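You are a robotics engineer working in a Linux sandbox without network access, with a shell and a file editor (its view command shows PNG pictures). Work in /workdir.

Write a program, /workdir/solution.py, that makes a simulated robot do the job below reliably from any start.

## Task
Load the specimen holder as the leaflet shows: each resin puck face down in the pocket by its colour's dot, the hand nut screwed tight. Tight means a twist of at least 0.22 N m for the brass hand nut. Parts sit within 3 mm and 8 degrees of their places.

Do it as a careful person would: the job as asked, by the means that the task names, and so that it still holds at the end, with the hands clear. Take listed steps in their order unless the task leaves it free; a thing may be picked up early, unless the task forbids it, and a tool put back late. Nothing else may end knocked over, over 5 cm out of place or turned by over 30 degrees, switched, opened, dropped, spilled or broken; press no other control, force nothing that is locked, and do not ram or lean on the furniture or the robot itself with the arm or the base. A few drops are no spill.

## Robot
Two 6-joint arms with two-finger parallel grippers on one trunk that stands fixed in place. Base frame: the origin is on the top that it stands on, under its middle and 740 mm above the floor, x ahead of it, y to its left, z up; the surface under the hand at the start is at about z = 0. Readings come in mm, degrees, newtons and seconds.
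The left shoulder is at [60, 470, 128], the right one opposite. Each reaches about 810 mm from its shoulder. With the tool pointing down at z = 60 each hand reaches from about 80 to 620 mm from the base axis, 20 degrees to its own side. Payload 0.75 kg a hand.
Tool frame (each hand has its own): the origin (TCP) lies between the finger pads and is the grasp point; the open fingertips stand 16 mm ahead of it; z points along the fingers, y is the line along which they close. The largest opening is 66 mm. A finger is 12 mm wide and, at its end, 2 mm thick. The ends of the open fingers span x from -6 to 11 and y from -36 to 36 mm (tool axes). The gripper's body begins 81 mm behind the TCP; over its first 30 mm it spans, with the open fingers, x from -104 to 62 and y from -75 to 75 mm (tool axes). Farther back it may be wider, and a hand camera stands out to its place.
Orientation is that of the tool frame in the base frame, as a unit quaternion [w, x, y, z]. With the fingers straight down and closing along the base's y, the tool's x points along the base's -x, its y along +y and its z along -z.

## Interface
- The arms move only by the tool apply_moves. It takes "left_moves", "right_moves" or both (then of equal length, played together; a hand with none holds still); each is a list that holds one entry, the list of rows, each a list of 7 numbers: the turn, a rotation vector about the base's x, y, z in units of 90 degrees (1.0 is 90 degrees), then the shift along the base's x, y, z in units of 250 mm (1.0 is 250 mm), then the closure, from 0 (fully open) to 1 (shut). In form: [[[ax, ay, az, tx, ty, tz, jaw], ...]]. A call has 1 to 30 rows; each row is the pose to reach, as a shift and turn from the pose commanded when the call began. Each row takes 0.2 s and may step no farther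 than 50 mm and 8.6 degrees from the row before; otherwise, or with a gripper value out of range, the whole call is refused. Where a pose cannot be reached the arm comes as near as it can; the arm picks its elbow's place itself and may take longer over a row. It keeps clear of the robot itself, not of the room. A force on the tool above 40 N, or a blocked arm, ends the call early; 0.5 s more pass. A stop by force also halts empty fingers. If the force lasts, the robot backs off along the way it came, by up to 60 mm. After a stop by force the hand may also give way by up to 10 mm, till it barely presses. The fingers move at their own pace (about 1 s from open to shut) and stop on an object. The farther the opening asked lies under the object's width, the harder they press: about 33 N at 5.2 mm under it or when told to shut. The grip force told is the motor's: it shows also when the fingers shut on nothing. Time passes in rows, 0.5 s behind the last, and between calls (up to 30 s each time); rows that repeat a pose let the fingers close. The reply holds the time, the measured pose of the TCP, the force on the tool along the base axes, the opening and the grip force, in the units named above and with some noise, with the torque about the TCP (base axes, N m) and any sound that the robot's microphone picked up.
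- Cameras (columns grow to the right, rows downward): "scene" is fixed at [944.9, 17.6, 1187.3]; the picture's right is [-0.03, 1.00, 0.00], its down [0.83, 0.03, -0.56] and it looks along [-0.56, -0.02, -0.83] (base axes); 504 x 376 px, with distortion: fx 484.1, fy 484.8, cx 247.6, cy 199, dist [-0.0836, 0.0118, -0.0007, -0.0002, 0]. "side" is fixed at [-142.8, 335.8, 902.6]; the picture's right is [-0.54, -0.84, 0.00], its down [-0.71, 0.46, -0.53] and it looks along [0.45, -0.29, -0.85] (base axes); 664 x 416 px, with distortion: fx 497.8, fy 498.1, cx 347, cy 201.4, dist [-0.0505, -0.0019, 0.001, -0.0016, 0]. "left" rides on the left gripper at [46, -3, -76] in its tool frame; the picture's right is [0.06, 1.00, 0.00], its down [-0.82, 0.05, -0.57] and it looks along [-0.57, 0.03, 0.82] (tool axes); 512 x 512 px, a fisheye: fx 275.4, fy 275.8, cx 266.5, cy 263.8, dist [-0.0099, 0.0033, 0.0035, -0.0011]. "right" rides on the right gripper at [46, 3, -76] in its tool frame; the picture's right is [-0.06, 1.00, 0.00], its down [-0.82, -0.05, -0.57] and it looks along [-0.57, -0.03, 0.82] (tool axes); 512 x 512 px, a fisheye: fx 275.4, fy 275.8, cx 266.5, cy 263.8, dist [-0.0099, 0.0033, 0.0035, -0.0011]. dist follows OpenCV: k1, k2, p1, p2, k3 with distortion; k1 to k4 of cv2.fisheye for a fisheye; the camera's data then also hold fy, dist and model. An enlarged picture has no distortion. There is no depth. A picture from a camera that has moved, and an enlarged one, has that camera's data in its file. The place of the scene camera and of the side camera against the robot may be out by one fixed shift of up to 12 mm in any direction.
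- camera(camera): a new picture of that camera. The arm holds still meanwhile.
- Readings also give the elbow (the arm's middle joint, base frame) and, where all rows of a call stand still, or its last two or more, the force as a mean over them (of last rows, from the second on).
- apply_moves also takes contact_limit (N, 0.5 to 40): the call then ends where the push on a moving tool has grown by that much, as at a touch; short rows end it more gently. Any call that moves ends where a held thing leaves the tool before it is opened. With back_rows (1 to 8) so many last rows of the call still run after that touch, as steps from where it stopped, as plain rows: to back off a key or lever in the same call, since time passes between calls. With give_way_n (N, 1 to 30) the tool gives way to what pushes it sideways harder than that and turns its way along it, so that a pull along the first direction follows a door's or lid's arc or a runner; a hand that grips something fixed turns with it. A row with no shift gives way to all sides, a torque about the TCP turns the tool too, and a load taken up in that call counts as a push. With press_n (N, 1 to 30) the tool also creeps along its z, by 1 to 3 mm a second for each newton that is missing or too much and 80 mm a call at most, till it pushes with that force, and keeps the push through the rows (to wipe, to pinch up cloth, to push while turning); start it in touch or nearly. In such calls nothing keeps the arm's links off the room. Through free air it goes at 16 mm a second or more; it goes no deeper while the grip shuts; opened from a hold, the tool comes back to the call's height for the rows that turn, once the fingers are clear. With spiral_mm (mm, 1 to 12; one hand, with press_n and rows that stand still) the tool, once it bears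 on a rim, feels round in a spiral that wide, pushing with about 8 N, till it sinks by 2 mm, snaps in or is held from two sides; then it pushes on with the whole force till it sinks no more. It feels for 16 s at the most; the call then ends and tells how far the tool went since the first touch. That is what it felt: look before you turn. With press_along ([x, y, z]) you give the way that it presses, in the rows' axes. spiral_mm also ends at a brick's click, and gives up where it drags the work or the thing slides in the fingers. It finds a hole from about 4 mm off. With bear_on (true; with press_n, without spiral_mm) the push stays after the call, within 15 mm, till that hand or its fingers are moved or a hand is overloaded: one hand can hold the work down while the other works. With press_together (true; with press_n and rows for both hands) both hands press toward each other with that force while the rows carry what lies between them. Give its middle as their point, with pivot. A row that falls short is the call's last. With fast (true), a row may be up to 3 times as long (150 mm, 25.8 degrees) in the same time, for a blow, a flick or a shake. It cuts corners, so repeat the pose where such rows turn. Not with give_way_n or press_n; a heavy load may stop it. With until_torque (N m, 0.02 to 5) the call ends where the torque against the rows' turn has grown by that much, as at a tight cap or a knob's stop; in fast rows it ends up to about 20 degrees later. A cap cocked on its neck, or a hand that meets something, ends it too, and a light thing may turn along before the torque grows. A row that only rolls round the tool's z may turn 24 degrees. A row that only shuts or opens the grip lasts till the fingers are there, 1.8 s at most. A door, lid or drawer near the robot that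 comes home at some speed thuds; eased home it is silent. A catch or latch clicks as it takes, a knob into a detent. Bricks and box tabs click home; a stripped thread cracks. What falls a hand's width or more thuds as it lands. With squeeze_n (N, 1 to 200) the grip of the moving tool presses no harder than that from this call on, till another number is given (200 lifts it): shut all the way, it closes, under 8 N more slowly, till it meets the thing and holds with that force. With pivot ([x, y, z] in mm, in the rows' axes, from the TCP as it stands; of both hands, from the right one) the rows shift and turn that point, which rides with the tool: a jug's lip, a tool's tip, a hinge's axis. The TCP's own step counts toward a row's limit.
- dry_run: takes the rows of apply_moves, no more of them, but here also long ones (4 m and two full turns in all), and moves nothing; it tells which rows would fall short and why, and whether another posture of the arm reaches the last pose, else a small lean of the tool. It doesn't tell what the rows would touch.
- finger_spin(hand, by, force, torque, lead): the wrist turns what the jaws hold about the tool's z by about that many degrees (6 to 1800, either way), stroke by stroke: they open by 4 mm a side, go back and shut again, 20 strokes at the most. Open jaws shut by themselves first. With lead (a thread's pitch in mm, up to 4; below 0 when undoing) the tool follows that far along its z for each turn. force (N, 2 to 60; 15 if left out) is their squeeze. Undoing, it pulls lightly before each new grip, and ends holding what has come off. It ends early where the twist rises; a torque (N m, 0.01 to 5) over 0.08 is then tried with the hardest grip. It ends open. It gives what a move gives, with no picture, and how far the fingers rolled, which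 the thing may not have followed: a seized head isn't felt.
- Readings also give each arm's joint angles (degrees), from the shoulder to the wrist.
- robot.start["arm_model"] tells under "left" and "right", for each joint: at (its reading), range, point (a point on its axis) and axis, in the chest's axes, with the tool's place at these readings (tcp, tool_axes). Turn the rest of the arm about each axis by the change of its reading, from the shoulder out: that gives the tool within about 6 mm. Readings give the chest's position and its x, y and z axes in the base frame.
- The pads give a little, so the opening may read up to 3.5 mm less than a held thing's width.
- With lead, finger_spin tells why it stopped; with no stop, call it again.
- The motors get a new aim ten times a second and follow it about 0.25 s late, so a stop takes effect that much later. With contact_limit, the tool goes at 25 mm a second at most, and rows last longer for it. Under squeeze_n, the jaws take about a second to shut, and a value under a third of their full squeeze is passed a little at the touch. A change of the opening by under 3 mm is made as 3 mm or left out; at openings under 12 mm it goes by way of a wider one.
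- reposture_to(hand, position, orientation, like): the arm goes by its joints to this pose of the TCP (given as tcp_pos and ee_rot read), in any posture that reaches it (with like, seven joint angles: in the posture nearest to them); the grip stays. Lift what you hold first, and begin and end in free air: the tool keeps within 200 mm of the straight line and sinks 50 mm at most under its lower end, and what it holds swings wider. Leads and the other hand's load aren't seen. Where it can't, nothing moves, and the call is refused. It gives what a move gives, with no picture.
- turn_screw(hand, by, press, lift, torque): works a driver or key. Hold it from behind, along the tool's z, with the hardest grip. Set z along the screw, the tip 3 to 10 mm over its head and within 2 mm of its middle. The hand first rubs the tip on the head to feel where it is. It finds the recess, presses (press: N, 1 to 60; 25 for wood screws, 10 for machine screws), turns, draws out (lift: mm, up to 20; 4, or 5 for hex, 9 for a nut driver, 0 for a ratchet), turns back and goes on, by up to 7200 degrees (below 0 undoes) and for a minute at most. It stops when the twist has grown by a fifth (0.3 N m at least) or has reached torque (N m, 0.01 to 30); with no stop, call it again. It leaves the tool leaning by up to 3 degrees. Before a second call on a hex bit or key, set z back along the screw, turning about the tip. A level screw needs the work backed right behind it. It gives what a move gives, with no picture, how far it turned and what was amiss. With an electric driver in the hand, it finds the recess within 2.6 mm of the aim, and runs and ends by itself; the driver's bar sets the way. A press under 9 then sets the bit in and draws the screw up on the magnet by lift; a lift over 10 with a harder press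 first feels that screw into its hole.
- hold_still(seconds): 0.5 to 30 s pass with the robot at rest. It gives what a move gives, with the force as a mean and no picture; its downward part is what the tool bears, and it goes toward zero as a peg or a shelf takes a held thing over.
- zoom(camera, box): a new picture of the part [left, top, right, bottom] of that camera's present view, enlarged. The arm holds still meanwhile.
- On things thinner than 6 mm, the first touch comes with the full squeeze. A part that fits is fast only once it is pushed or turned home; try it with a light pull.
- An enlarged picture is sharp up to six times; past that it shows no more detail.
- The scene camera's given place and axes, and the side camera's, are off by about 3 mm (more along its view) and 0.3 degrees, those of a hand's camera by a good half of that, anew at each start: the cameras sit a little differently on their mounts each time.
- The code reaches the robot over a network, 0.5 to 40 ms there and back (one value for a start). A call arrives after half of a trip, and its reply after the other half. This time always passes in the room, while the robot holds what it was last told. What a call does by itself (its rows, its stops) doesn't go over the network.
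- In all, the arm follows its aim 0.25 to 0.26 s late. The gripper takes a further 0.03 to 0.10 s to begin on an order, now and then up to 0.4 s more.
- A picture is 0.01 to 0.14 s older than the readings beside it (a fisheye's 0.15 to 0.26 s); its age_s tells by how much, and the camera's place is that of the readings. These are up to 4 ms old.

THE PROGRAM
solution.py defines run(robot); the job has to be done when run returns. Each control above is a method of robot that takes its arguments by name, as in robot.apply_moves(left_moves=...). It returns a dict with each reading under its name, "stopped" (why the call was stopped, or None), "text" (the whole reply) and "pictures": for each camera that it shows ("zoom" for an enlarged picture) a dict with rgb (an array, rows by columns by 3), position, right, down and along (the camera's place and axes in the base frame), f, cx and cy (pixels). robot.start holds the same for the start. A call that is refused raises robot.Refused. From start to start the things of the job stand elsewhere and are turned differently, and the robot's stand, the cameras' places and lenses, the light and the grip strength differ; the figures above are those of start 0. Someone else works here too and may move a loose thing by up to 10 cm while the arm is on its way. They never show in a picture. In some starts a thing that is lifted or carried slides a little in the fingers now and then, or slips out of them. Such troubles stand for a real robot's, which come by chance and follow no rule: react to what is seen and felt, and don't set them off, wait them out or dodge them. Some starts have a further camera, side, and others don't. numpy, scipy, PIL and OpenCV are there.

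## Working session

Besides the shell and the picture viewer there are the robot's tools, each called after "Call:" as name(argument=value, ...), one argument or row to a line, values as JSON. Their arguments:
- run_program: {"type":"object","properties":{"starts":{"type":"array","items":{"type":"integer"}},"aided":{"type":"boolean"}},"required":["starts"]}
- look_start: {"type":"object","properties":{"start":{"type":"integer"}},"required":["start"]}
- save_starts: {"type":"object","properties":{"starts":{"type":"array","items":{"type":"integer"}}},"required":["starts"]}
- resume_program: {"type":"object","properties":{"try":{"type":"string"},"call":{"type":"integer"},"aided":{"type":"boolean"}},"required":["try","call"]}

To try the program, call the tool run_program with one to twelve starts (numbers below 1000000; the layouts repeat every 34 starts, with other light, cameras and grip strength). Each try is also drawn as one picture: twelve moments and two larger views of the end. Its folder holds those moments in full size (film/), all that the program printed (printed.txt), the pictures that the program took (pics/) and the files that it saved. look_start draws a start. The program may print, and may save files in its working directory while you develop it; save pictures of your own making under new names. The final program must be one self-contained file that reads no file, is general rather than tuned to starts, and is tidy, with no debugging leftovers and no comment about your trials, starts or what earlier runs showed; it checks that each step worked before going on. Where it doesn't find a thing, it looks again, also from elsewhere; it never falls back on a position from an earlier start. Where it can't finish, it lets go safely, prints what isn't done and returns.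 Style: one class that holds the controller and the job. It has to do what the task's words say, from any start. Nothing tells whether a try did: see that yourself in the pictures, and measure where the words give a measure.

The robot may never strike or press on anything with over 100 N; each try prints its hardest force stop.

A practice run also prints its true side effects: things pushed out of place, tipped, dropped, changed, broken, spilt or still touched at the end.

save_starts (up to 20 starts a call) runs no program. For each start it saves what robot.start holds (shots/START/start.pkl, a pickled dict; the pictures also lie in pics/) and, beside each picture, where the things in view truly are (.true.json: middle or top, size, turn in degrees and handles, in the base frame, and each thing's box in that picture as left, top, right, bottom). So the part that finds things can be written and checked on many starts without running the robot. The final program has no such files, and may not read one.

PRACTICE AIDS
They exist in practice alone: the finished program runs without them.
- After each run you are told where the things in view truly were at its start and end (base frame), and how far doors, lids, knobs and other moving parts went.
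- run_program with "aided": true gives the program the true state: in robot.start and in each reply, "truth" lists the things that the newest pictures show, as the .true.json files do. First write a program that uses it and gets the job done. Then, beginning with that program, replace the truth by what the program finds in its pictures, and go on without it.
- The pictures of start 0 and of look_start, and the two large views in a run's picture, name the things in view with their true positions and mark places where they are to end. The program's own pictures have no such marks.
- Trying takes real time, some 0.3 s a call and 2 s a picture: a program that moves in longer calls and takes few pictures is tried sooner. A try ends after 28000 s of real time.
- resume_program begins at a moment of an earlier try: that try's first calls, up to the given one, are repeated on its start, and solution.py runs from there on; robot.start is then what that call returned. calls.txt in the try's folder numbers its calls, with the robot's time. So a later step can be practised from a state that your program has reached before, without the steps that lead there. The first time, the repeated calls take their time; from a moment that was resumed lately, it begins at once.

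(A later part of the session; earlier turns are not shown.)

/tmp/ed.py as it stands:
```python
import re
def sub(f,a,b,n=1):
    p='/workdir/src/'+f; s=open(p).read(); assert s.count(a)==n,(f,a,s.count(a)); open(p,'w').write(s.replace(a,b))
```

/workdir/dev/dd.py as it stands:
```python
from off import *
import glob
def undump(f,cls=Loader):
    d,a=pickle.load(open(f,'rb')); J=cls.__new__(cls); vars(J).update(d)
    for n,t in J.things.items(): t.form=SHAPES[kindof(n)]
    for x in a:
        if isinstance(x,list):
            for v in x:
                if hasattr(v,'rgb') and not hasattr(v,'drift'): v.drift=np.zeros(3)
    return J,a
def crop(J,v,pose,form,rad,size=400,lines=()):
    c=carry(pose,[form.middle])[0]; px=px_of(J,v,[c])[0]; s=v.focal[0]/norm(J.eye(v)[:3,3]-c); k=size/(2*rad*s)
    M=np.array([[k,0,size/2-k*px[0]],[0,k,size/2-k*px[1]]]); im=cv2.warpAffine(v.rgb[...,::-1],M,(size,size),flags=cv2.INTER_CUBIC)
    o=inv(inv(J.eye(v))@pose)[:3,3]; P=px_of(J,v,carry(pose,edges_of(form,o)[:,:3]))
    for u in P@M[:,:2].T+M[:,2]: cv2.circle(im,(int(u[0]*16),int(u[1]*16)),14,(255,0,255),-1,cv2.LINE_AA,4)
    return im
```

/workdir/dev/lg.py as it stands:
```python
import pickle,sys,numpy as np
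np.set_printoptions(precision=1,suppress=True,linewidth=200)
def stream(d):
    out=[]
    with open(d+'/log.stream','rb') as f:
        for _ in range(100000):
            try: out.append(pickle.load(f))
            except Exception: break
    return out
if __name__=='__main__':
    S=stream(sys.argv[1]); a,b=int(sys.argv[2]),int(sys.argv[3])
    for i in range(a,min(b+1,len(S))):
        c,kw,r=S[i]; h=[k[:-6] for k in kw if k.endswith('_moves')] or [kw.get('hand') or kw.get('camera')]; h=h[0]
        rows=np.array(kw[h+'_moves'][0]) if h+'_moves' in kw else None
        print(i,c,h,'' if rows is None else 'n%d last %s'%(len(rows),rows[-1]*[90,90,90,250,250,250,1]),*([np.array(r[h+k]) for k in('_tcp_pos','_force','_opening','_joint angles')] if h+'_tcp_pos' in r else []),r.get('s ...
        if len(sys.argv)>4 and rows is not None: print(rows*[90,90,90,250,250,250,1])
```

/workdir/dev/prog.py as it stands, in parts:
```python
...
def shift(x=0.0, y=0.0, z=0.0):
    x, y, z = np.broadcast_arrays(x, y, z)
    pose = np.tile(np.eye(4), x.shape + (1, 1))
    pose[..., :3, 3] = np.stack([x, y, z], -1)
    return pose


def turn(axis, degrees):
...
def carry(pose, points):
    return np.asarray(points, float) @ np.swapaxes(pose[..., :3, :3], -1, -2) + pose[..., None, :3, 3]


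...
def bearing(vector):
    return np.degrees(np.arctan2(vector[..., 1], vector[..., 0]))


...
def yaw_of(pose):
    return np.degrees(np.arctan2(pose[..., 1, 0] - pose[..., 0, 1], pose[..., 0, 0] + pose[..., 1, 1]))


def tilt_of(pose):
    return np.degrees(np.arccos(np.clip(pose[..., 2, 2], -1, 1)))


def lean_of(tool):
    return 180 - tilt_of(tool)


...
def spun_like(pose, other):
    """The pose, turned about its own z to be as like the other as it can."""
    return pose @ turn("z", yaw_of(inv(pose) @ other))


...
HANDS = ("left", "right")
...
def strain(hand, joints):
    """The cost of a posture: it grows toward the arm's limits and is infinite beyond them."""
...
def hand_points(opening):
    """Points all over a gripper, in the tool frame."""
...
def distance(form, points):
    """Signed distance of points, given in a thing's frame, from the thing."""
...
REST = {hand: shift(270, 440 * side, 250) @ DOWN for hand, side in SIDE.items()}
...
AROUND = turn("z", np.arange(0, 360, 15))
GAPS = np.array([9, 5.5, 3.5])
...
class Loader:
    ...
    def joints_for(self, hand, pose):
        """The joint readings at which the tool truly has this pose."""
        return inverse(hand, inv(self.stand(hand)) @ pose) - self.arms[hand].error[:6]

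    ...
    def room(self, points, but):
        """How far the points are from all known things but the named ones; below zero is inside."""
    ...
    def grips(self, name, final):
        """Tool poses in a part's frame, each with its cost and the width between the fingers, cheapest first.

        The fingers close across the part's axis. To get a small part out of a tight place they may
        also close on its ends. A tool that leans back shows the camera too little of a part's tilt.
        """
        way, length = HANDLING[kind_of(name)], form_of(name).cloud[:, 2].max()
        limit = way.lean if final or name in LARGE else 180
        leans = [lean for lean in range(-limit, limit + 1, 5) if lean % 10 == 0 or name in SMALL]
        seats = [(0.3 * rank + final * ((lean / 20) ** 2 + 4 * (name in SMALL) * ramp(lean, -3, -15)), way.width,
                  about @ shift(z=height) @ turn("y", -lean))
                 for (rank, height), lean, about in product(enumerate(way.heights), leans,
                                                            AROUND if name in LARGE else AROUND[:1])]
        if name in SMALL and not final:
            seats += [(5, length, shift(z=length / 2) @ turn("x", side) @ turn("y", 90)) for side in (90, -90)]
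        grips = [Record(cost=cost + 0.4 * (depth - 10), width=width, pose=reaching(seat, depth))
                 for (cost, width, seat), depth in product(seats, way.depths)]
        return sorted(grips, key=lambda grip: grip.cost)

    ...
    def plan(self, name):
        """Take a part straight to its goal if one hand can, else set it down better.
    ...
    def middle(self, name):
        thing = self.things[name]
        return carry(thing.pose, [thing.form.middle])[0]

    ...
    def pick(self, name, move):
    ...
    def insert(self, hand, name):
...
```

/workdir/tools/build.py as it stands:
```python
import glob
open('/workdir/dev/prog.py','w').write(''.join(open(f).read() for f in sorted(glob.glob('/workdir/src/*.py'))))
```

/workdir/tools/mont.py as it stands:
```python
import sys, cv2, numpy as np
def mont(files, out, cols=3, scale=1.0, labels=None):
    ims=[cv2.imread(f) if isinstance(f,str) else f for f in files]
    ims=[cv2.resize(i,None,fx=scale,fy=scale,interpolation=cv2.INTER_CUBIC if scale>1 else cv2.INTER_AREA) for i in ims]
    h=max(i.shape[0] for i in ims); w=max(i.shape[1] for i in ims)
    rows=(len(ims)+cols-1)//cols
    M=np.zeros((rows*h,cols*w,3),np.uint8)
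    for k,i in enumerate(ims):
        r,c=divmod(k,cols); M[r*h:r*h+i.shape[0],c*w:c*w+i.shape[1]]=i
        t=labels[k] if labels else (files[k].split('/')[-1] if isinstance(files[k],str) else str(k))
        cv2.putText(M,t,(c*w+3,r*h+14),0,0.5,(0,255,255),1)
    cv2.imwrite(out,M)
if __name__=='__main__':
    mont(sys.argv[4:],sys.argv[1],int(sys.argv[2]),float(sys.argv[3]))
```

View /workdir/runs/019_start49/film.png

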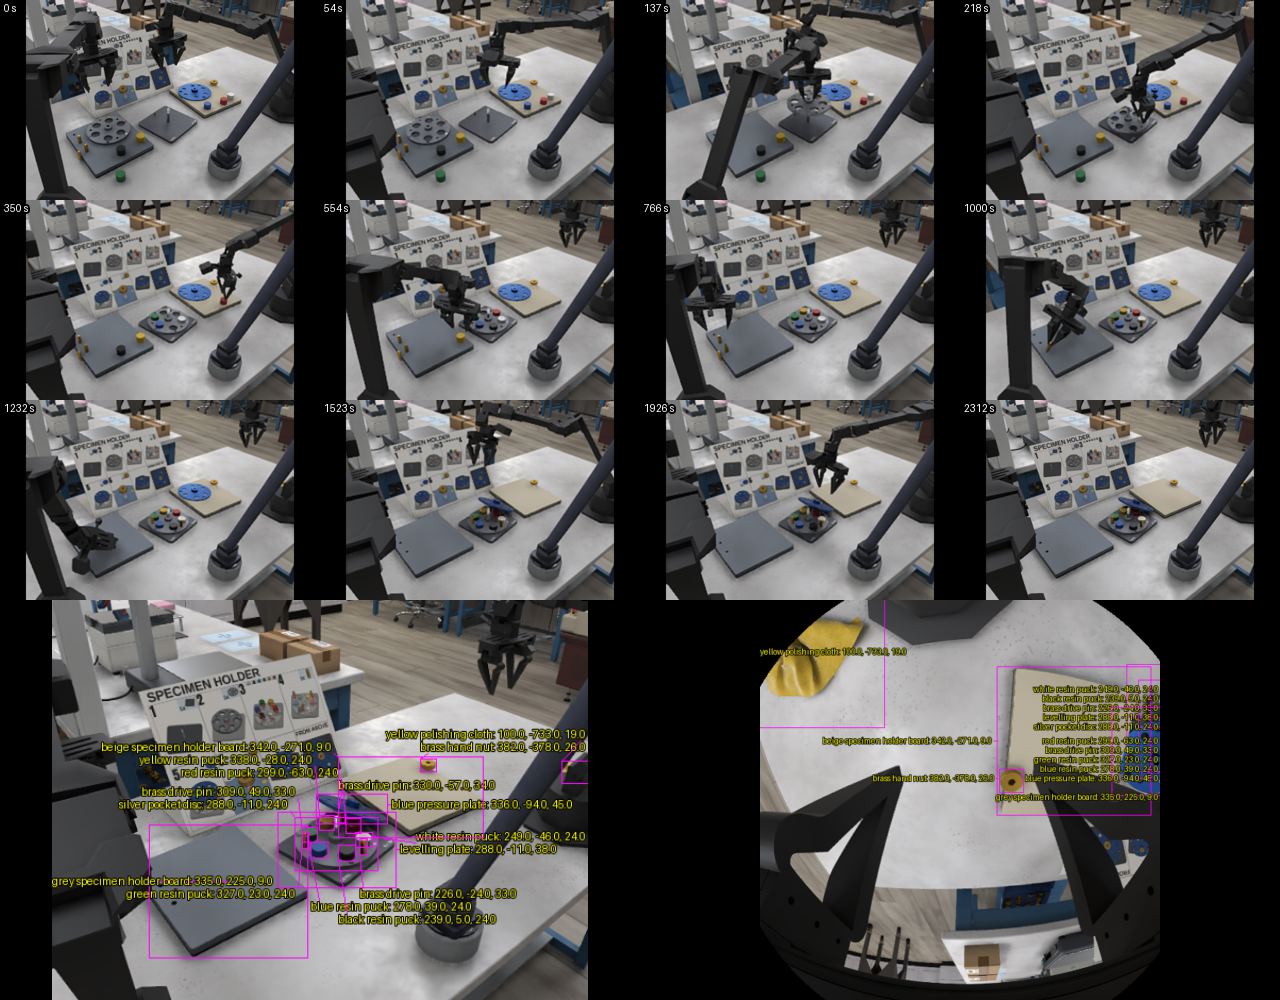

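```bash
cd /workdir; ls runs/019_start51/ov | tail -8; ls runs/019_start93/ov | tail -30; grep -n "find_large\|SETBACK" runs/019_start93/dbg.txt runs/019_start49/dbg.txt | head -40 | cut -c1-200; sed -n 156,182p runs/019_start51/dbg.txt | cut -c1-170; ls runs/019_start51/pics | tail -5
```

```text
0828_firstpin_exam.jpg
0830_firstpin_exam.jpg
0864_firstpin_exam.jpg
0866_firstpin_exam.jpg
0869_firstpin_exam.jpg
0906_firstpin_exam.jpg
0908_firstpin_exam.jpg
0911_firstpin_exam.jpg
0824_plate_refit.jpg
0824_plate_track.jpg
0857_disc_track.jpg
0857_plate_refit.jpg
0857_plate_track.jpg
0859_disc_track.jpg
0859_plate_refit.jpg
0859_plate_track.jpg
0892_disc_track.jpg
0892_plate_refit.jpg
0892_plate_track.jpg
0894_disc_track.jpg
0894_plate_refit.jpg
0894_plate_track.jpg
0931_disc_track.jpg
0931_plate_refit.jpg
0931_plate_track.jpg
0933_disc_track.jpg
0933_plate_refit.jpg
0933_plate_track.jpg
0970_plate_refit.jpg
0970_plate_track.jpg
0972_plate_refit.jpg
0972_plate_track.jpg
1005_disc_track.jpg
1005_plate_refit.jpg
1005_plate_track.jpg
1007_disc_track.jpg
1007_plate_refit.jpg
1007_plate_track.jpg
runs/019_start93/dbg.txt:35:[116 t210 cpu44] SETBACK red puck the right hand stopped: INJECTED drop at [ 302.  -104.7  123.4]
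runs/019_start93/dbg.txt:76:[260 t421 cpu57] SETBACK white puck the right hand stopped: INJECTED drop at [ 255.2 -403.1   95.1]
runs/019_start93/dbg.txt:177:[573 t849 cpu76] SETBACK second pin the left hand stopped: INJECTED drop at [450.4 162.4 113.4]
runs/019_start93/dbg.txt:231:[674 t1015 cpu87] SETBACK plate the right hand stopped: INJECTED drop at [315.5 -57.5 125.1]
runs/019_start93/dbg.txt:234:[711 t1087 cpu104] find_large plate True [308.2 -59.8   3.7] T12.9
runs/019_start93/dbg.txt:240:[715 t1114 cpu115] SETBACK plate neither hand can get at it
runs/019_start93/dbg.txt:248:[750 t1204 cpu134] SETBACK plate neither hand can get at it
runs/019_start93/dbg.txt:256:[785 t1297 cpu157] SETBACK plate neither hand can get at it
runs/019_start93/dbg.txt:264:[824 t1392 cpu176] SETBACK plate neither hand can get at it
runs/019_start93/dbg.txt:272:[859 t1486 cpu197] SETBACK plate neither hand can get at it
runs/019_start93/dbg.txt:280:[894 t1579 cpu218] SETBACK plate neither hand can get at it
runs/019_start93/dbg.txt:288:[933 t1676 cpu240] SETBACK plate neither hand can get at it
runs/019_start93/dbg.txt:296:[972 t1776 cpu265] SETBACK plate neither hand can get at it
runs/019_start93/dbg.txt:304:[1007 t1872 cpu288] SETBACK plate neither hand can get at it
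runs/019_start49/dbg.txt:95:[285 t413 cpu47] SETBACK black puck the left hand stopped: INJECTED drop at [245.  222.3  94.5]
runs/019_start49/dbg.txt:121:[387 t570 cpu63] SETBACK yellow puck the left hand stopped: INJECTED drop at [336.  -15.  125.3]
runs/019_start49/dbg.txt:184:[608 t880 cpu84] SETBACK third pin the left hand stopped: INJECTED drop at [318.  312.8  94. ]
runs/019_start49/dbg.txt:196:[666 t987 cpu92] SETBACK third pin the hand cannot bring it over its place
runs/019_start49/dbg.txt:198:[666 t987 cpu92] SETBACK third pin the hand cannot bring it over its place
runs/019_start49/dbg.txt:210:[744 t1119 cpu102] SETBACK third pin the left hand stopped: stopped in row 8 (left hand): the held thing left the tool; the commanded pose is now the measured one
runs/019_start49/dbg.txt:264:[863 t1319 cpu117] SETBACK plate the right hand stopped: INJECTED drop at [291.6  -6.9 123.5]
runs/019_start49/dbg.txt:267:[896 t1388 cpu137] find_large plate False [289.6  -9.6  99. ] T0.3
runs/019_start49/dbg.txt:270:[900 t1417 cpu141] SETBACK plate the plate is no longer where it was
runs/019_start49/dbg.txt:273:[936 t1491 cpu163] find_large plate False [289.6  -9.6  99. ] T0.3
runs/019_start49/dbg.txt:276:[940 t1523 cpu166] SETBACK plate the plate is no longer where it was
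runs/019_start49/dbg.txt:279:[972 t1592 cpu186] find_large plate False [289.6  -9.6  99. ] T0.3
runs/019_start49/dbg.txt:282:[976 t1621 cpu189] SETBACK plate the plate is no longer where it was
runs/019_start49/dbg.txt:285:[1008 t1690 cpu211] find_large plate False [289.6  -9.6  99. ] T0.3
runs/019_start49/dbg.txt:288:[1012 t1722 cpu214] SETBACK plate the plate is no longer where it was
runs/019_start49/dbg.txt:291:[1048 t1795 cpu236] find_large plate True [286.2  -5.7   8.2] T9.0
runs/019_start49/dbg.txt:297:[1052 t1828 cpu253] SETBACK plate neither hand can get at it
runs/019_start49/dbg.txt:305:[1091 t1933 cpu281] SETBACK plate neither hand can get at it
runs/019_start49/dbg.txt:313:[1126 t2031 cpu304] SETBACK plate neither hand can get at it
runs/019_start49/dbg.txt:321:[1165 t2133 cpu328] SETBACK plate neither hand can get at it
runs/019_start49/dbg.txt:329:[1204 t2233 cpu352] SETBACK plate neither hand can get at it
[514 t709 cpu62] SETBACK first pin the left hand stopped: INJECTED drop at [253.5  12.5 133.8]
[546 t772 cpu65] track disc True q0.76 sh6.05 [-0.1 -0.  -0.8  0.   0.1 -0.3]
[546 t772 cpu65] track plate True q0.84 sh6.27 [ 0.   0.  -0.1 -0.   0.1  0. ]
[546 t772 cpu72] find first pin n14 m0.73 q0.73 [295.  110.1   6.3] T87 
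[546 t772 cpu72] == work_on first pin
[552 t793 cpu72] find first pin n3 m0.92 q0.92 [-0.5 -1.  -0.9] T90 
[552 t793 cpu75] SETBACK first pin neither hand can get at it
[584 t863 cpu77] track disc True q0.78 sh4.90 [-0.  -0.   0.  -0.  -0.1 -0.1]
[584 t863 cpu78] track plate True q0.84 sh6.22 [ 0.3  0.   0.4 -0.1 -0.1  0. ]
[584 t863 cpu80] == work_on second pin
[588 t874 cpu81] find second pin n2 m0.90 q0.92 [ 0.4  0.3 -0.1] T0 
[588 t874 cpu81] plan left final cost 0.9 (0.3 0.6) lean 0(+0) 0(-0) open 30.0 19.0
[590 t878 cpu81] refit second pin q0.79 sh1.00 [0.1 0.  0.4] [ 0.1  0.2 -0. ] T0.1
[602 t888 cpu81] lower () {'entry': 15} n11 end 0.4 [ 0.1 -0.4 -0.4  0.   0.1 -0.1]
[603 t890 cpu81] shut 10.6 32.7
[606 t896 cpu81] held second pin q0.94 [ 1.5  1.8 -0.2] [0.5 0.3 0. ] T1.0 
[606 t896 cpu81] track disc True q0.79 sh0.42 [-0.2  0.2  0.4  0.1  0.   0.4]
[613 t903 cpu82] lower () {} n7 end 0.9 [-1.1 -0.8 -0.9 -0.2 -0.1  0.1]
[614 t903 cpu82] held second pin q0.94 [-0.6  0.2 -0.1] [-0.4  0.   0. ] T0.4 
[614 t903 cpu82] track disc True q0.72 sh0.25 [ 0.1 -0.2 -0.1 -0.   0.  -0.2]
[622 t909 cpu82] lower (9,) {'guided': True} n9 end 0.9 [ 0.3 -0.6 -0.9  0.  -0.1 -0. ]
[626 t914 cpu82] track disc True q0.76 sh0.39 [ 0.1  0.1  0.4  0.  -0.1  0. ]
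[626 t914 cpu82] refit second pin q0.87 sh0.93 [ 0.1 -0.2 -0.6] [-0.4 -0.5 -0. ] T0.7
[626 t914 cpu82] in place second pin -0.6
[626 t914 cpu82] == work_on first pin
[633 t930 cpu83] find first pin n3 m0.89 q0.89 [0.2 0.8 0.9] T90 
[633 t930 cpu85] SETBACK first pin neither hand can get at it
995_right.png
997_right.json
997_right.png
999_right.json
999_right.png
```

```bash
cd /workdir; python3 tools/mont.py v/m.png 3 0.85 runs/019_start51/ov/0906_firstpin_exam.jpg runs/019_start51/ov/0908_firstpin_exam.jpg runs/019_start51/ov/0911_firstpin_exam.jpg runs/019_start93/ov/1005_plate_track.jpg runs/019_start93/ov/1007_plate_track.jpg $(ls runs/019_start49/ov/*plate_track* | tail -1); grep -rn "held thing left" runs/01[6-9]_*/dbg.txt | grep SETBACK | cut -c1-120; sed -n 186,215p runs/019_start49/dbg.txt | cut -c1-170
```

```text
runs/017_start11/dbg.txt:22:[58 t124 cpu49] SETBACK disc the left hand stopped: stopped in row 7 (left hand): the held t
runs/017_start22/dbg.txt:219:[565 t741 cpu75] SETBACK plate the right hand stopped: stopped in row 7 (right hand): the h
runs/017_start22/dbg.txt:242:[679 t931 cpu98] SETBACK nut the right hand stopped: stopped in row 7 (right hand): the hel
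runs/018_start32/dbg.txt:42:[155 t278 cpu75] SETBACK green puck the right hand stopped: stopped in row 8 (right hand): t
runs/018_start53/dbg.txt:147:[516 t836 cpu133] SETBACK yellow puck the left hand stopped: stopped in row 8 (left hand): 
runs/018_start58/dbg.txt:154:[501 t770 cpu103] SETBACK third pin the left hand stopped: stopped in row 7 (left hand): th
runs/018_start58/dbg.txt:191:[666 t1060 cpu137] SETBACK second pin the left hand stopped: stopped in row 8 (left hand): 
runs/019_start46/dbg.txt:237:[700 t1005 cpu102] SETBACK plate the right hand stopped: stopped in row 7 (right hand): the
runs/019_start49/dbg.txt:210:[744 t1119 cpu102] SETBACK third pin the left hand stopped: stopped in row 8 (left hand): t
[641 t943 cpu87] track plate True q0.85 sh6.21 [ 0.3 -0.3  0.4 -0.1 -0.1  0. ]
[641 t943 cpu91] find third pin n14 m0.89 q0.89 [316.7 301.4  34.4] T38 
[641 t943 cpu91] == work_on third pin
[647 t959 cpu92] find third pin n3 m0.89 q0.89 [-0.4  0.1  1.4] T38 
[647 t959 cpu92] plan left final cost 1.9 (0.4 0.5) lean 19(-17) 20(+20) open 30.0 19.0
[650 t969 cpu92] refit third pin q0.90 sh0.99 [ 0.6 -0.5 -0.1] [-0.2  0.  -0. ] T38.1
[662 t979 cpu92] lower () {'entry': 15} n11 end 0.2 [ 0.2  0.5 -0.2 -0.1 -0.1 -0.1]
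[663 t981 cpu92] shut 10.5 33.0
[666 t987 cpu92] held third pin q0.80 [ 6.1 -8.  -0.2] [  0.1 -18.    0. ] T17.8 
[666 t987 cpu92] track disc True q0.80 sh0.36 [-0.2  0.6  0.2 -0.  -0.   0.5]
[666 t987 cpu92] SETBACK third pin the hand cannot bring it over its place
[666 t987 cpu92] == work_on third pin
[666 t987 cpu92] SETBACK third pin the hand cannot bring it over its place
[682 t1004 cpu93] lower () {'entry': 18, 'guided': True} n15 end 0.4 [-2.4  4.1 -0.4  0.2  0.5  0.8]
[719 t1075 cpu96] track disc True q0.80 sh5.58 [ 0.1 -0.6 -0.1  0.1  0.1 -0.6]
[719 t1075 cpu96] track plate True q0.85 sh8.07 [-0.   0.2 -0.3  0.2  0.1 -0.1]
[719 t1075 cpu101] find third pin n16 m0.82 q0.82 [334.4 295.6  23.6] T89 
[719 t1075 cpu101] == work_on third pin
[725 t1092 cpu102] find third pin n3 m0.74 q0.76 [0.2 0.2 0.4] T90 
[725 t1092 cpu102] plan left final cost 12.8 (2.3 2.5) lean 40(-40) 50(+50) open 30.0 23.0
[728 t1102 cpu102] refit third pin q0.85 sh1.00 [-0.3 -0.5 -0.6] [-0.  0. -0.] T90.0
[740 t1113 cpu102] lower () {'entry': 15} n11 end 1.0 [ 0.3 -0.2 -1.   0.2  0.  -0.2]
[741 t1114 cpu102] shut 10.3 32.6
[743 t1119 cpu102] STOPPED apply_moves stopped in row 8 (left hand): the held thing left the tool; the commanded pose is now the measured one
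[744 t1119 cpu102] SETBACK third pin the left hand stopped: stopped in row 8 (left hand): the held thing left the tool; the commanded pose is now the measured one
[777 t1184 cpu105] track disc True q0.82 sh5.35 [ 0.2 -0.1 -0.1 -0.1 -0.   0.1]
[777 t1184 cpu105] track plate True q0.85 sh6.31 [-0.  -0.1  0.2 -0.1 -0.2  0.1]
[777 t1184 cpu112] find third pin n14 m0.78 q0.78 [322.  227.5  23.6] T91 
[777 t1184 cpu112] == work_on third pin
[783 t1204 cpu113] find third pin n3 m0.90 q0.90 [-0.7 -0.4  0.7] T90 
```

View /workdir/v/m.png

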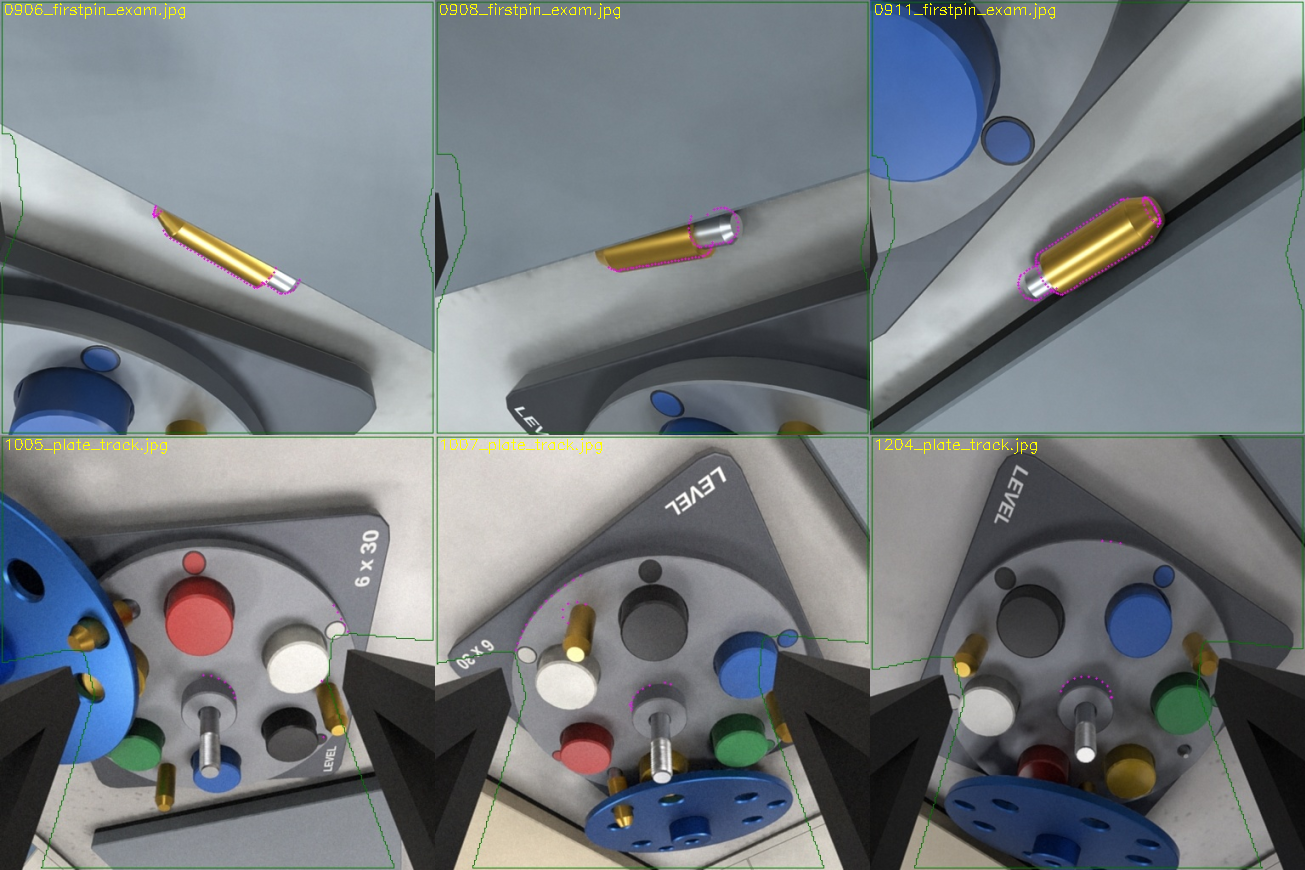

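```bash
cd /workdir; for x in "017_start11 58" "017_start22 565" "017_start22 679" "018_start32 155" "018_start53 516" "018_start58 501" "018_start58 666" "019_start46 700" "019_start49 744"; do set -- $x; echo "== $x"; python3 dev/lg.py runs/$1 $(($2-3)) $(($2-1)) | cut -c1-200; done
```

```text
== 017_start11 58
55 apply_moves left n1 last [-0.   0.  -0.   0.2 -0.5 -2.3  0.3] [375.2 199.3  48.4] [ 0.4 -0.1  2.4] 48.1 [ 42.3  14.1   0.  107.9  -4.6  49.4  -6.6] 
56 apply_moves left n3 last [-0.  0.  0. -0. -0.  0.  1.] [375.4 199.7  47.7] [-0.7  1.7  6.4] 28.9 [ 42.3  14.2   0.  107.9  -4.6  49.3  -6.6] 
57 apply_moves left n8 last [-0.7 -1.5  0.9  3.3 -0.5 58.3  1. ] [376.4 201.1  89.1] [-0.1  0.5  0.5] 0.0 [ 42.4  10.5   0.  104.3  -5.1  56.8  -6. ] stopped in row 7 (left hand): the held thing left 
== 017_start22 565
562 apply_moves right n3 last [ 0. -0. -0.  0.  0.  0.  1.] [ 391.  -249.8   44.4] [1.1 1.7 6.6] 29.6 [ 33.4  16.6   0.  104.3   0.6  59.9  10.1] 
563 apply_moves right n8 last [ 1.  -1.6  0.2  4.1  2.4 58.7  1. ] [ 391.1 -249.5   86.7] [ 0.1 -0.8 -6.9] 29.6 [ 33.3  13.3   0.  100.2   0.8  67.8  10. ] 
564 apply_moves right n13 last [ -0.9   0.8  36.1 -78.  232.8  28.3   1. ] [ 373.3 -112.2  117.8] [-1.6 -1.6  0.1] 0.0 [48.5 25.2  0.  75.7  0.8 79.3  4.8] stopped in row 7 (right hand): the held thin
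== 017_start22 679
676 apply_moves right n1 last [ 0.   0.1  0.  -1.3  0.3 -1.3  0.2] [ 405.6 -403.5   29.6] [ 1.9 -1.   2.5] 53.6 [ -14.2   21.6    0.   118.1   52.8   69.4 -141.9] 
677 apply_moves right n3 last [ 0.  0. -0.  0.  0. -0.  1.] [ 405.5 -403.4   29.4] [-0.4 -1.   3.1] 35.1 [ -14.2   21.6    0.   118.2   52.8   69.4 -142. ] 
678 apply_moves right n8 last [-0.8 -1.8  0.4  3.1 -2.5 53.4  1. ] [ 406.  -404.9   72.1] [-0.7  0.5 -1.3] 0.0 [ -14.2   15.5    0.   116.6   50.5   73.7 -135.6] stopped in row 7 (right hand): the hel
== 018_start32 155
152 apply_moves right n1 last [-0.  -0.  -0.  -0.2 -0.1 -1.3  0.3] [204.5 -89.2  26.6] [1.  0.7 3.4] 47.9 [ 59.9  11.    0.  123.5  41.9  29.7 -43.7] 
153 apply_moves right n3 last [-0. -0.  0.  0. -0. -0.  1.] [204.  -88.8  26.4] [ 1.3 -0.9  2.7] 28.5 [ 59.9  11.    0.  123.7  42.5  29.5 -44.5] 
154 apply_moves right n8 last [ 1.6 -0.7  0.3  1.8  5.3 57.3  1. ] [204.3 -88.2  70.1] [ 0.7 -0.6  0.2] 0.0 [ 59.9   5.5   0.  120.7  34.3  36.2 -34.8] stopped in row 8 (right hand): the held thing le
== 018_start53 516
513 apply_moves left n1 last [ 0.  -0.   0.  -0.1  0.5 -1.4  0.3] [398.9  28.6  46.6] [ 0.6 -2.   2. ] 47.7 [48.6 45.7  0.  54.4 11.  79.2  0.2] 
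514 apply_moves left n3 last [-0. -0.  0.  0. -0. -0.  1.] [398.9  28.9  45.3] [ 4.  -4.   4.5] 28.5 [48.5 45.7  0.  54.7 11.2 78.9  0. ] 
515 apply_moves left n8 last [-1.3 -1.2  0.2  1.3 -1.3 64.3  1. ] [399.2  28.8  90.4] [ 4.4 -5.4  0.3] 0.0 [48.6 44.1  0.  48.8 10.8 86.   1.4] stopped in row 8 (left hand): the held thing left the to
== 018_start58 501
498 apply_moves left n1 last [-0.   0.  -0.   0.7 -0.4 -1.3  0.5] [500.2 280.9  15.3] [-5.9  2.8  3. ] 29.9 [ 18.2  53.7   0.   49.8  12.6 104.1  21.8] 
499 apply_moves left n3 last [ 0. -0.  0.  0.  0.  0.  1.] [500.1 280.3  15.4] [-3.1  1.5  6.6] 10.7 [ 18.3  53.7   0.   49.7  12.6 104.1  21.8] 
500 apply_moves left n8 last [-1.1 -2.1 -0.2  0.9 -0.9 65.3  1. ] [500.6 279.2  57.8] [-2.4  0.8 -0.3] 0.0 [ 18.3  51.3   0.   46.1  13.2 109.9  23. ] stopped in row 7 (left hand): the held thing left
== 018_start58 666
663 apply_moves left n1 last [ 0.  -0.   0.   0.1  0.6 -2.2  0.5] [466.9 273.3  33.5] [ 2.2 -0.1  1.9] 29.9 [ 19.5  48.9   0.   57.3  15.1 105.8  22.6] 
664 apply_moves left n3 last [-0. -0.  0.  0.  0.  0.  1.] [467.2 273.6  32.9] [-3.2  0.3  3.4] 10.7 [ 19.4  48.9   0.   57.4  14.9 105.7  22.6] 
665 apply_moves left n8 last [-0.9 -2.2 -0.1  2.6 -2.3 63.4  1. ] [468.6 273.3  79.6] [-4.   1.4 -0.5] 0.0 [ 19.5  46.4   0.   52.9  15.4 112.3  24.4] stopped in row 8 (left hand): the held thing left
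== 019_start46 700
697 apply_moves right n1 last [-0.  -0.  -0.  -0.1 -0.2 -1.5  0.3] [ 376.6 -193.9   45.2] [0.6 0.5 2.2] 48.0 [40.8 19.7  0.  99.3  0.6 60.8  8.4] 
698 apply_moves right n3 last [-0.  0. -0.  0.  0.  0.  1.] [ 377.  -194.3   44.7] [0.4 0.5 6.2] 29.4 [40.8 19.7  0.  99.4  0.5 60.7  8.4] 
699 apply_moves right n8 last [ 1.5 -1.6  0.   3.3  3.  59.4  1. ] [ 376.5 -194.1   87. ] [-1.2 -1.5 -0.1] 0.0 [40.7 16.1  0.  96.1  0.9 67.4  8.1] stopped in row 7 (right hand): the held thing left t
== 019_start49 744
741 apply_moves left n3 last [ 0. -0.  0.  0.  0.  0.  1.] [339.8 275.8  27.8] [-1.  -2.7 15.8] 10.3 [ 47.   28.3   0.   98.5 -21.2  86.5 -27.1] 
742 apply_moves left n8 last [-0.9 -1.6 -0.3  3.7 -3.  57.8  1. ] [340.8 274.2  73.3] [ 0.6 -1.5 -4.4] 10.3 [ 47.   23.7   0.   96.1 -21.1  92.8 -29.6] 
743 apply_moves left n22 last [ -87.4    6.   -25.1   -7.5 -329.8   49.7    1. ] [331.7 183.6  95.9] [-0.1 -0.1 -0.6] 0.0 [ 47.7  19.1   0.   90.6  -2.5  82.5 -44.2] stopped in row 8 (left hand): the 
```

```bash
cd /workdir/dev; cat > t21.py <<'EOF'
from dd import *
f=sorted(glob.glob('../runs/019_start51/st/*_exam.pkl'))[-1]
J,a=undump(f); name='first pin'; th=J.things[name]
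for h in HANDS: J.things[h].pose=REST[h]
print(J.middle(name),tilt_of(th.pose),bearing(th.pose[:3,2]))
for n in ('left board','base'): print(n,J.things[n].pose[:3,3],yaw_of(J.things[n].pose), distance(J.things[n].form,carry(inv(J.things[n].pose),carry(th.pose,th.form.cloud))).min())
pose=th.pose; pose=spun_like(pose, turn("z", bearing(pose[:3, 2])) @ turn("y", tilt_of(pose)))
for g in J.grips(name,False):
    if g.width<20: continue
    tools=pose@AROUND@g.pose; ok=lean_of(tools)<62
    for t in tools[ok]:
        r=[]
        for op in g.width+2*GAPS:
            P=hand_points(round(op)); need=1+0.06*(16-P[:,2]); W=carry(t,P); sl=np.minimum(J.room(W,('left',)),W[:,2])-need; k=sl.argmin(); r.append('%.1f %s'%(sl[k],P[k]))
        print('%.1f lean %.0f'%(g.cost,lean_of(t)),t[:3,2],t[:3,0],strain('left',J.joints_for('left',t)),r[0],r[2])
EOF
python3 t21.py
```

```text
[295.38 108.61   4.98] 89.9861182322144 176.15102932417236
left board [337.37 226.77   0.  ] 90.12206877237347 1.3626908731151985
base [293.3   -2.78   0.13] -83.30092301178652 16.666578365510958
5.0 lean 60 [ 0.06  0.86 -0.5 ] [-0.03 -0.5  -0.87] inf -14.9 [ 29.27 -35.14 -66.  ] -12.8 [ 30.    50.67 -74.  ]
5.0 lean 45 [ 0.05  0.71 -0.71] [-0.05 -0.71 -0.71] 1.2521794159299313 -8.0 [ 63. -10. -76.] -8.0 [ 63. -10. -76.]
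5.0 lean 30 [ 0.03  0.5  -0.87] [-0.06 -0.86 -0.5 ] 1.2610903606203503 -4.2 [ 10. -30.  16.] -4.2 [ 10.  -24.5  16. ]
5.0 lean 15 [ 0.02  0.26 -0.97] [-0.06 -0.96 -0.26] 0.9849353488349769 -3.4 [ 10. -30.  16.] -3.4 [ 10.  -24.5  16. ]
5.0 lean 0 [-0.  0. -1.] [-0.07 -1.   -0.  ] 0.7194157265472285 -5.2 [-5.25 36.12  2.  ] -4.8 [-5.25 30.62  2.  ]
5.0 lean 15 [-0.02 -0.26 -0.97] [-0.06 -0.96  0.26] 0.6366650451338234 -6.9 [-5.25 36.12  2.  ] -6.6 [-5.25 30.62  2.  ]
5.0 lean 30 [-0.03 -0.5  -0.87] [-0.06 -0.86  0.5 ] 0.49023597440271116 -8.9 [-7.58 29.42 -4.  ] -8.9 [ -7.58 -23.92  -4.  ]
5.0 lean 45 [-0.05 -0.71 -0.71] [-0.05 -0.71  0.71] 0.31607187725413965 -15.3 [-113.   -25.  -116.5] -15.3 [-113.   -25.  -116.5]
5.0 lean 60 [-0.06 -0.86 -0.5 ] [-0.03 -0.5   0.87] 0.792228806850845 -51.1 [-113.  -25.  -96.] -51.1 [-113.  -25.  -96.]
5.0 lean 60 [ 0.06  0.86 -0.5 ] [0.03 0.5  0.87] inf -51.1 [-113.   25.  -96.] -51.1 [-113.   25.  -96.]
5.0 lean 45 [ 0.05  0.71 -0.71] [0.05 0.71 0.71] 0.24722704663483783 -10.8 [-87.5   0.  -96. ] -10.8 [-87.5   0.  -96. ]
5.0 lean 30 [ 0.03  0.5  -0.87] [0.06 0.86 0.5 ] 0.13414953779823183 -11.1 [-62.   0. -96.] -11.1 [-62.   0. -96.]
5.0 lean 15 [ 0.02  0.26 -0.97] [0.06 0.96 0.26] 0.14764433742607858 -2.9 [ 0. 30. 16.] -2.9 [ 0.  24.5 16. ]
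5.0 lean 0 [-0.  0. -1.] [ 0.07  1.   -0.  ] 0.18257097159118055 -3.7 [ 11.75 -36.12   2.  ] -3.3 [ 11.75 -30.62   2.  ]
5.0 lean 15 [-0.02 -0.26 -0.97] [ 0.06  0.96 -0.26] 0.25722586076413434 -5.5 [ 11.75 -36.12   2.  ] -5.1 [ 11.75 -30.62   2.  ]
5.0 lean 30 [-0.03 -0.5  -0.87] [ 0.06  0.86 -0.5 ] 0.4144116966887362 -7.5 [ 12.84 -29.42  -4.  ] -7.5 [ 12.84 -23.92  -4.  ]
5.0 lean 45 [-0.05 -0.71 -0.71] [ 0.05  0.71 -0.71] 0.6345979200732623 -10.2 [ 12.84 -29.42  -4.  ] -10.2 [ 12.84 -23.92  -4.  ]
5.0 lean 60 [-0.06 -0.86 -0.5 ] [ 0.03  0.5  -0.87] 1.4784364888541308 -14.6 [ 63. -10. -96.] -14.6 [ 63. -10. -96.]
6.0 lean 60 [ 0.06  0.86 -0.5 ] [-0.03 -0.5  -0.87] inf -14.9 [ 30.    50.67 -74.  ] -14.9 [ 30.    50.67 -74.  ]
6.0 lean 45 [ 0.05  0.71 -0.71] [-0.05 -0.71 -0.71] 1.2695622401329736 -9.7 [ 63. -10. -76.] -9.7 [ 63. -10. -76.]
6.0 lean 30 [ 0.03  0.5  -0.87] [-0.06 -0.86 -0.5 ] 1.2542126624836514 -2.1 [ 10. -30.  16.] -3.5 [ 28.18 -29.09 -54.  ]
6.0 lean 15 [ 0.02  0.26 -0.97] [-0.06 -0.96 -0.26] 0.9830613736760881 -2.2 [-5.25 36.12  2.  ] -1.8 [-5.25 30.62  2.  ]
6.0 lean 0 [-0.  0. -1.] [-0.07 -1.   -0.  ] 0.7194228768890953 -4.4 [-5.25 28.84  2.  ] -4.4 [-5.25 30.62  2.  ]
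6.0 lean 15 [-0.02 -0.26 -0.97] [-0.06 -0.96  0.26] 0.6370077316528497 -7.1 [-5.25 36.12  2.  ] -7.1 [-5.25 30.62  2.  ]
6.0 lean 30 [-0.03 -0.5  -0.87] [-0.06 -0.86  0.5 ] 0.4884582952341422 -9.2 [-5.25 36.12  2.  ] -8.8 [-5.25 30.62  2.  ]
6.0 lean 45 [-0.05 -0.71 -0.71] [-0.05 -0.71  0.71] 0.31402376696101814 -13.5 [-113.   -25.  -116.5] -13.5 [-113.   -25.  -116.5]
6.0 lean 60 [-0.06 -0.86 -0.5 ] [-0.03 -0.5   0.87] 0.7710974900495173 -49.8 [-113.  -25.  -96.] -49.8 [-113.  -25.  -96.]
6.0 lean 60 [ 0.06  0.86 -0.5 ] [0.03 0.5  0.87] inf -49.8 [-113.   25.  -96.] -49.8 [-113.   25.  -96.]
6.0 lean 45 [ 0.05  0.71 -0.71] [0.05 0.71 0.71] 0.30662650632788047 -12.4 [-87.5  25.  -96. ] -12.4 [-87.5  25.  -96. ]
6.0 lean 30 [ 0.03  0.5  -0.87] [0.06 0.86 0.5 ] 0.13444208448934047 -11.7 [-62.   0. -96.] -11.7 [-62.   0. -96.]
6.0 lean 15 [ 0.02  0.26 -0.97] [0.06 0.96 0.26] 0.14776759190423047 -1.4 [ 10. -30.  16.] -1.0 [ 10.  -24.5  16. ]
6.0 lean 0 [-0.  0. -1.] [ 0.07  1.   -0.  ] 0.18256773514778218 -3.7 [ 11.75 -36.12   2.  ] -3.3 [ 11.75 -30.62   2.  ]
6.0 lean 15 [-0.02 -0.26 -0.97] [ 0.06  0.96 -0.26] 0.2569118882255713 -6.1 [ 11.75 -36.12   2.  ] -5.8 [ 11.75 -30.62   2.  ]
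6.0 lean 30 [-0.03 -0.5  -0.87] [ 0.06  0.86 -0.5 ] 0.4110241442274917 -7.9 [ 11.75 -36.12   2.  ] -7.5 [ 11.75 -30.62   2.  ]
6.0 lean 45 [-0.05 -0.71 -0.71] [ 0.05  0.71 -0.71] 0.6300451392253449 -9.8 [ 12.84 -29.42  -4.  ] -9.8 [12.84 23.92 -4.  ]
6.0 lean 60 [-0.06 -0.86 -0.5 ] [ 0.03  0.5  -0.87] 1.449631859506378 -15.7 [ 63. -10. -96.] -15.7 [ 63. -10. -96.]
6.8 lean 60 [ 0.06  0.86 -0.5 ] [-0.03 -0.5  -0.87] inf -15.7 [ 30.    50.67 -74.  ] -15.7 [ 30.    50.67 -74.  ]
6.8 lean 45 [ 0.05  0.71 -0.71] [-0.05 -0.71 -0.71] 1.2939174784672662 -10.7 [ 63. -10. -76.] -10.7 [ 63. -10. -76.]
6.8 lean 30 [ 0.03  0.5  -0.87] [-0.06 -0.86 -0.5 ] 1.248715481273542 -2.1 [ 63. -10. -96.] -3.0 [ 28.18 -29.09 -54.  ]
6.8 lean 15 [ 0.02  0.26 -0.97] [-0.06 -0.96 -0.26] 0.9815753944334845 -0.7 [-3.38 33.94  7.  ] -0.3 [-3.38 28.44  7.  ]
6.8 lean 0 [-0.  0. -1.] [-0.07 -1.   -0.  ] 0.7194285281668791 -2.9 [-3.38 33.94  7.  ] -2.5 [-3.38 28.44  7.  ]
6.8 lean 15 [-0.02 -0.26 -0.97] [-0.06 -0.96  0.26] 0.6372779412144114 -5.2 [-5.25 28.84  2.  ] -5.2 [-5.25 23.34  2.  ]
6.8 lean 30 [-0.03 -0.5  -0.87] [-0.06 -0.86  0.5 ] 0.4875243254010229 -8.7 [-5.25 28.84  2.  ] -8.7 [-5.25 23.34  2.  ]
6.8 lean 45 [-0.05 -0.71 -0.71] [-0.05 -0.71  0.71] 0.31257147171916305 -12.1 [-113.   -25.  -116.5] -12.1 [-113.   -25.  -116.5]
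6.8 lean 60 [-0.06 -0.86 -0.5 ] [-0.03 -0.5   0.87] 0.7544087367056249 -48.8 [-113.  -25.  -96.] -48.8 [-113.  -25.  -96.]
6.8 lean 60 [ 0.06  0.86 -0.5 ] [0.03 0.5  0.87] inf -48.8 [-113.   25.  -96.] -48.8 [-113.   25.  -96.]
6.8 lean 45 [ 0.05  0.71 -0.71] [0.05 0.71 0.71] 0.36876270600093364 -12.2 [ -87.5    0.  -116.5] -12.2 [ -87.5    0.  -116.5]
6.8 lean 30 [ 0.03  0.5  -0.87] [0.06 0.86 0.5 ] 0.13467797250639 -11.1 [-62.   0. -96.] -11.1 [-62.   0. -96.]
6.8 lean 15 [ 0.02  0.26 -0.97] [0.06 0.96 0.26] 0.1478658324968238 -0.9 [ 10. -30.  16.] -0.5 [ 10.  -24.5  16. ]
6.8 lean 0 [-0.  0. -1.] [ 0.07  1.   -0.  ] 0.18256517562085886 -2.6 [ 11.12 -33.94   7.  ] -2.4 [ 11.75 -23.34   2.  ]
6.8 lean 15 [-0.02 -0.26 -0.97] [ 0.06  0.96 -0.26] 0.25666415276363647 -4.8 [ 11.75 -28.84   2.  ] -4.8 [ 11.75 -23.34   2.  ]
6.8 lean 30 [-0.03 -0.5  -0.87] [ 0.06  0.86 -0.5 ] 0.40873758812121197 -7.9 [ 11.75 -28.84   2.  ] -7.9 [ 11.75 -23.34   2.  ]
6.8 lean 45 [-0.05 -0.71 -0.71] [ 0.05  0.71 -0.71] 0.6265506452817015 -9.8 [ 11.75 -36.12   2.  ] -9.8 [ 11.75 -30.62   2.  ]
6.8 lean 60 [-0.06 -0.86 -0.5 ] [ 0.03  0.5  -0.87] 1.4268514373517778 -15.7 [ 63. -10. -96.] -15.7 [ 63. -10. -96.]
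```

```bash
cd /workdir; cp -r src v/src_run19; cat > /tmp/e2.py <<'EOF'
import sys; sys.path.insert(0,'/tmp')
from ed import sub
import glob
def S(a,b): sub([f.split('/')[-1] for f in glob.glob('/workdir/src/*.py') if a in open(f).read()][0],a,b)
S('''            seats += [(5, length, shift(z=length / 2) @ turn("x", side) @ turn("y", 90)) for side in (90, -90)]
''','''            seats += [(5 + abs(aside), length, shift(z=length / 2) @ turn("x", side) @ turn("y", 90) @ shift(aside))
                      for side, aside in product((90, -90), (0, 2.5, -2.5))]
''')
EOF
python3 /tmp/e2.py; cd dev; cat > t21.py <<'EOF'
from dd import *
f=sorted(glob.glob('../runs/019_start51/st/*_exam.pkl'))
for f in f[-9:]:
  J,a=undump(f); name='first pin'; th=J.things[name]
  for h in HANDS: J.things[h].pose=REST[h]
  try:
    t=time.time(); m=J.plan(name); tool=m.pick.tool
    print(name,J.middle(name),m.hand,m.final,'w',m.grip.width,'cost %.1f %.1f %.1f'%(m.cost,m.grip.cost,m.pick.cost),'lean %.0f %.0f'%(lean_of(tool),lean_of(m.place.tool)),m.pick.opening,'%.1fs'%(time.time()-t))
  except Setback as e: print(e)
EOF
python3 t21.py; cat > t22.py <<'EOF'
from dd import *
for f in sorted(glob.glob('../runs/01[789]_*/st/*_large.pkl')):
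  J,(name,views,area)=undump(f)
  print(f,name,len(views),name in J.seated)
EOF
python3 t22.py
```

```text
first pin [294.48 109.03   5.43] right False w 40.0 cost 76.9 9.3 4.0 lean 15 0 58.0 3.7s
first pin [294.48 109.03   5.43] right False w 40.0 cost 76.9 9.3 4.0 lean 15 0 58.0 3.8s
first pin [294.72 109.83   6.3 ] right False w 40.0 cost 77.1 9.3 4.2 lean 15 0 58.0 4.1s
first pin [294.51 109.03   5.63] right False w 40.0 cost 76.9 9.3 4.0 lean 15 0 58.0 4.5s
first pin [294.88 109.52   6.46] right False w 40.0 cost 76.9 9.3 4.0 lean 15 0 58.0 3.9s
first pin [294.25 109.32   5.55] right False w 40.0 cost 77.0 9.3 4.1 lean 15 0 58.0 3.6s
first pin [294.92 109.78   6.17] right False w 40.0 cost 77.2 9.3 4.3 lean 15 0 58.0 3.7s
first pin [294.54 109.12   5.01] right False w 40.0 cost 77.4 9.3 4.5 lean 15 0 58.0 3.5s
first pin [295.38 108.61   4.98] right False w 40.0 cost 77.2 9.3 4.3 lean 15 0 58.0 3.7s
../runs/017_start0/st/0198_large.pkl base 2 True
../runs/017_start11/st/0095_large.pkl disc 16 False
../runs/017_start22/st/0602_large.pkl plate 16 False
../runs/018_start38/st/0764_large.pkl plate 16 False
../runs/018_start50/st/0825_large.pkl plate 16 False
../runs/018_start50/st/1141_large.pkl plate 14 True
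../runs/018_start53/st/0098_large.pkl disc 16 False
../runs/018_start54/st/0725_large.pkl plate 16 False
../runs/018_start55/st/0779_large.pkl plate 14 False
../runs/018_start57/st/0722_large.pkl plate 16 False
../runs/018_start62/st/0837_large.pkl plate 14 False
../runs/018_start64/st/0099_large.pkl disc 16 False
../runs/019_start46/st/0097_large.pkl disc 16 False
../runs/019_start46/st/0738_large.pkl plate 16 False
../runs/019_start47/st/0099_large.pkl disc 16 False
../runs/019_start48/st/0798_large.pkl plate 16 False
../runs/019_start49/st/0896_large.pkl plate 14 False
../runs/019_start49/st/0936_large.pkl plate 16 False
../runs/019_start49/st/0972_large.pkl plate 14 False
../runs/019_start49/st/1008_large.pkl plate 14 False
../runs/019_start49/st/1048_large.pkl plate 16 False
../runs/019_start52/st/0097_large.pkl disc 16 False
../runs/019_start60/st/0667_large.pkl plate 14 False
../runs/019_start61/st/0078_large.pkl disc 16 False
../runs/019_start61/st/0920_large.pkl plate 14 False
../runs/019_start65/st/0836_large.pkl plate 16 False
../runs/019_start93/st/0711_large.pkl plate 16 False
../runs/019_start98/st/0773_large.pkl plate 14 False
```

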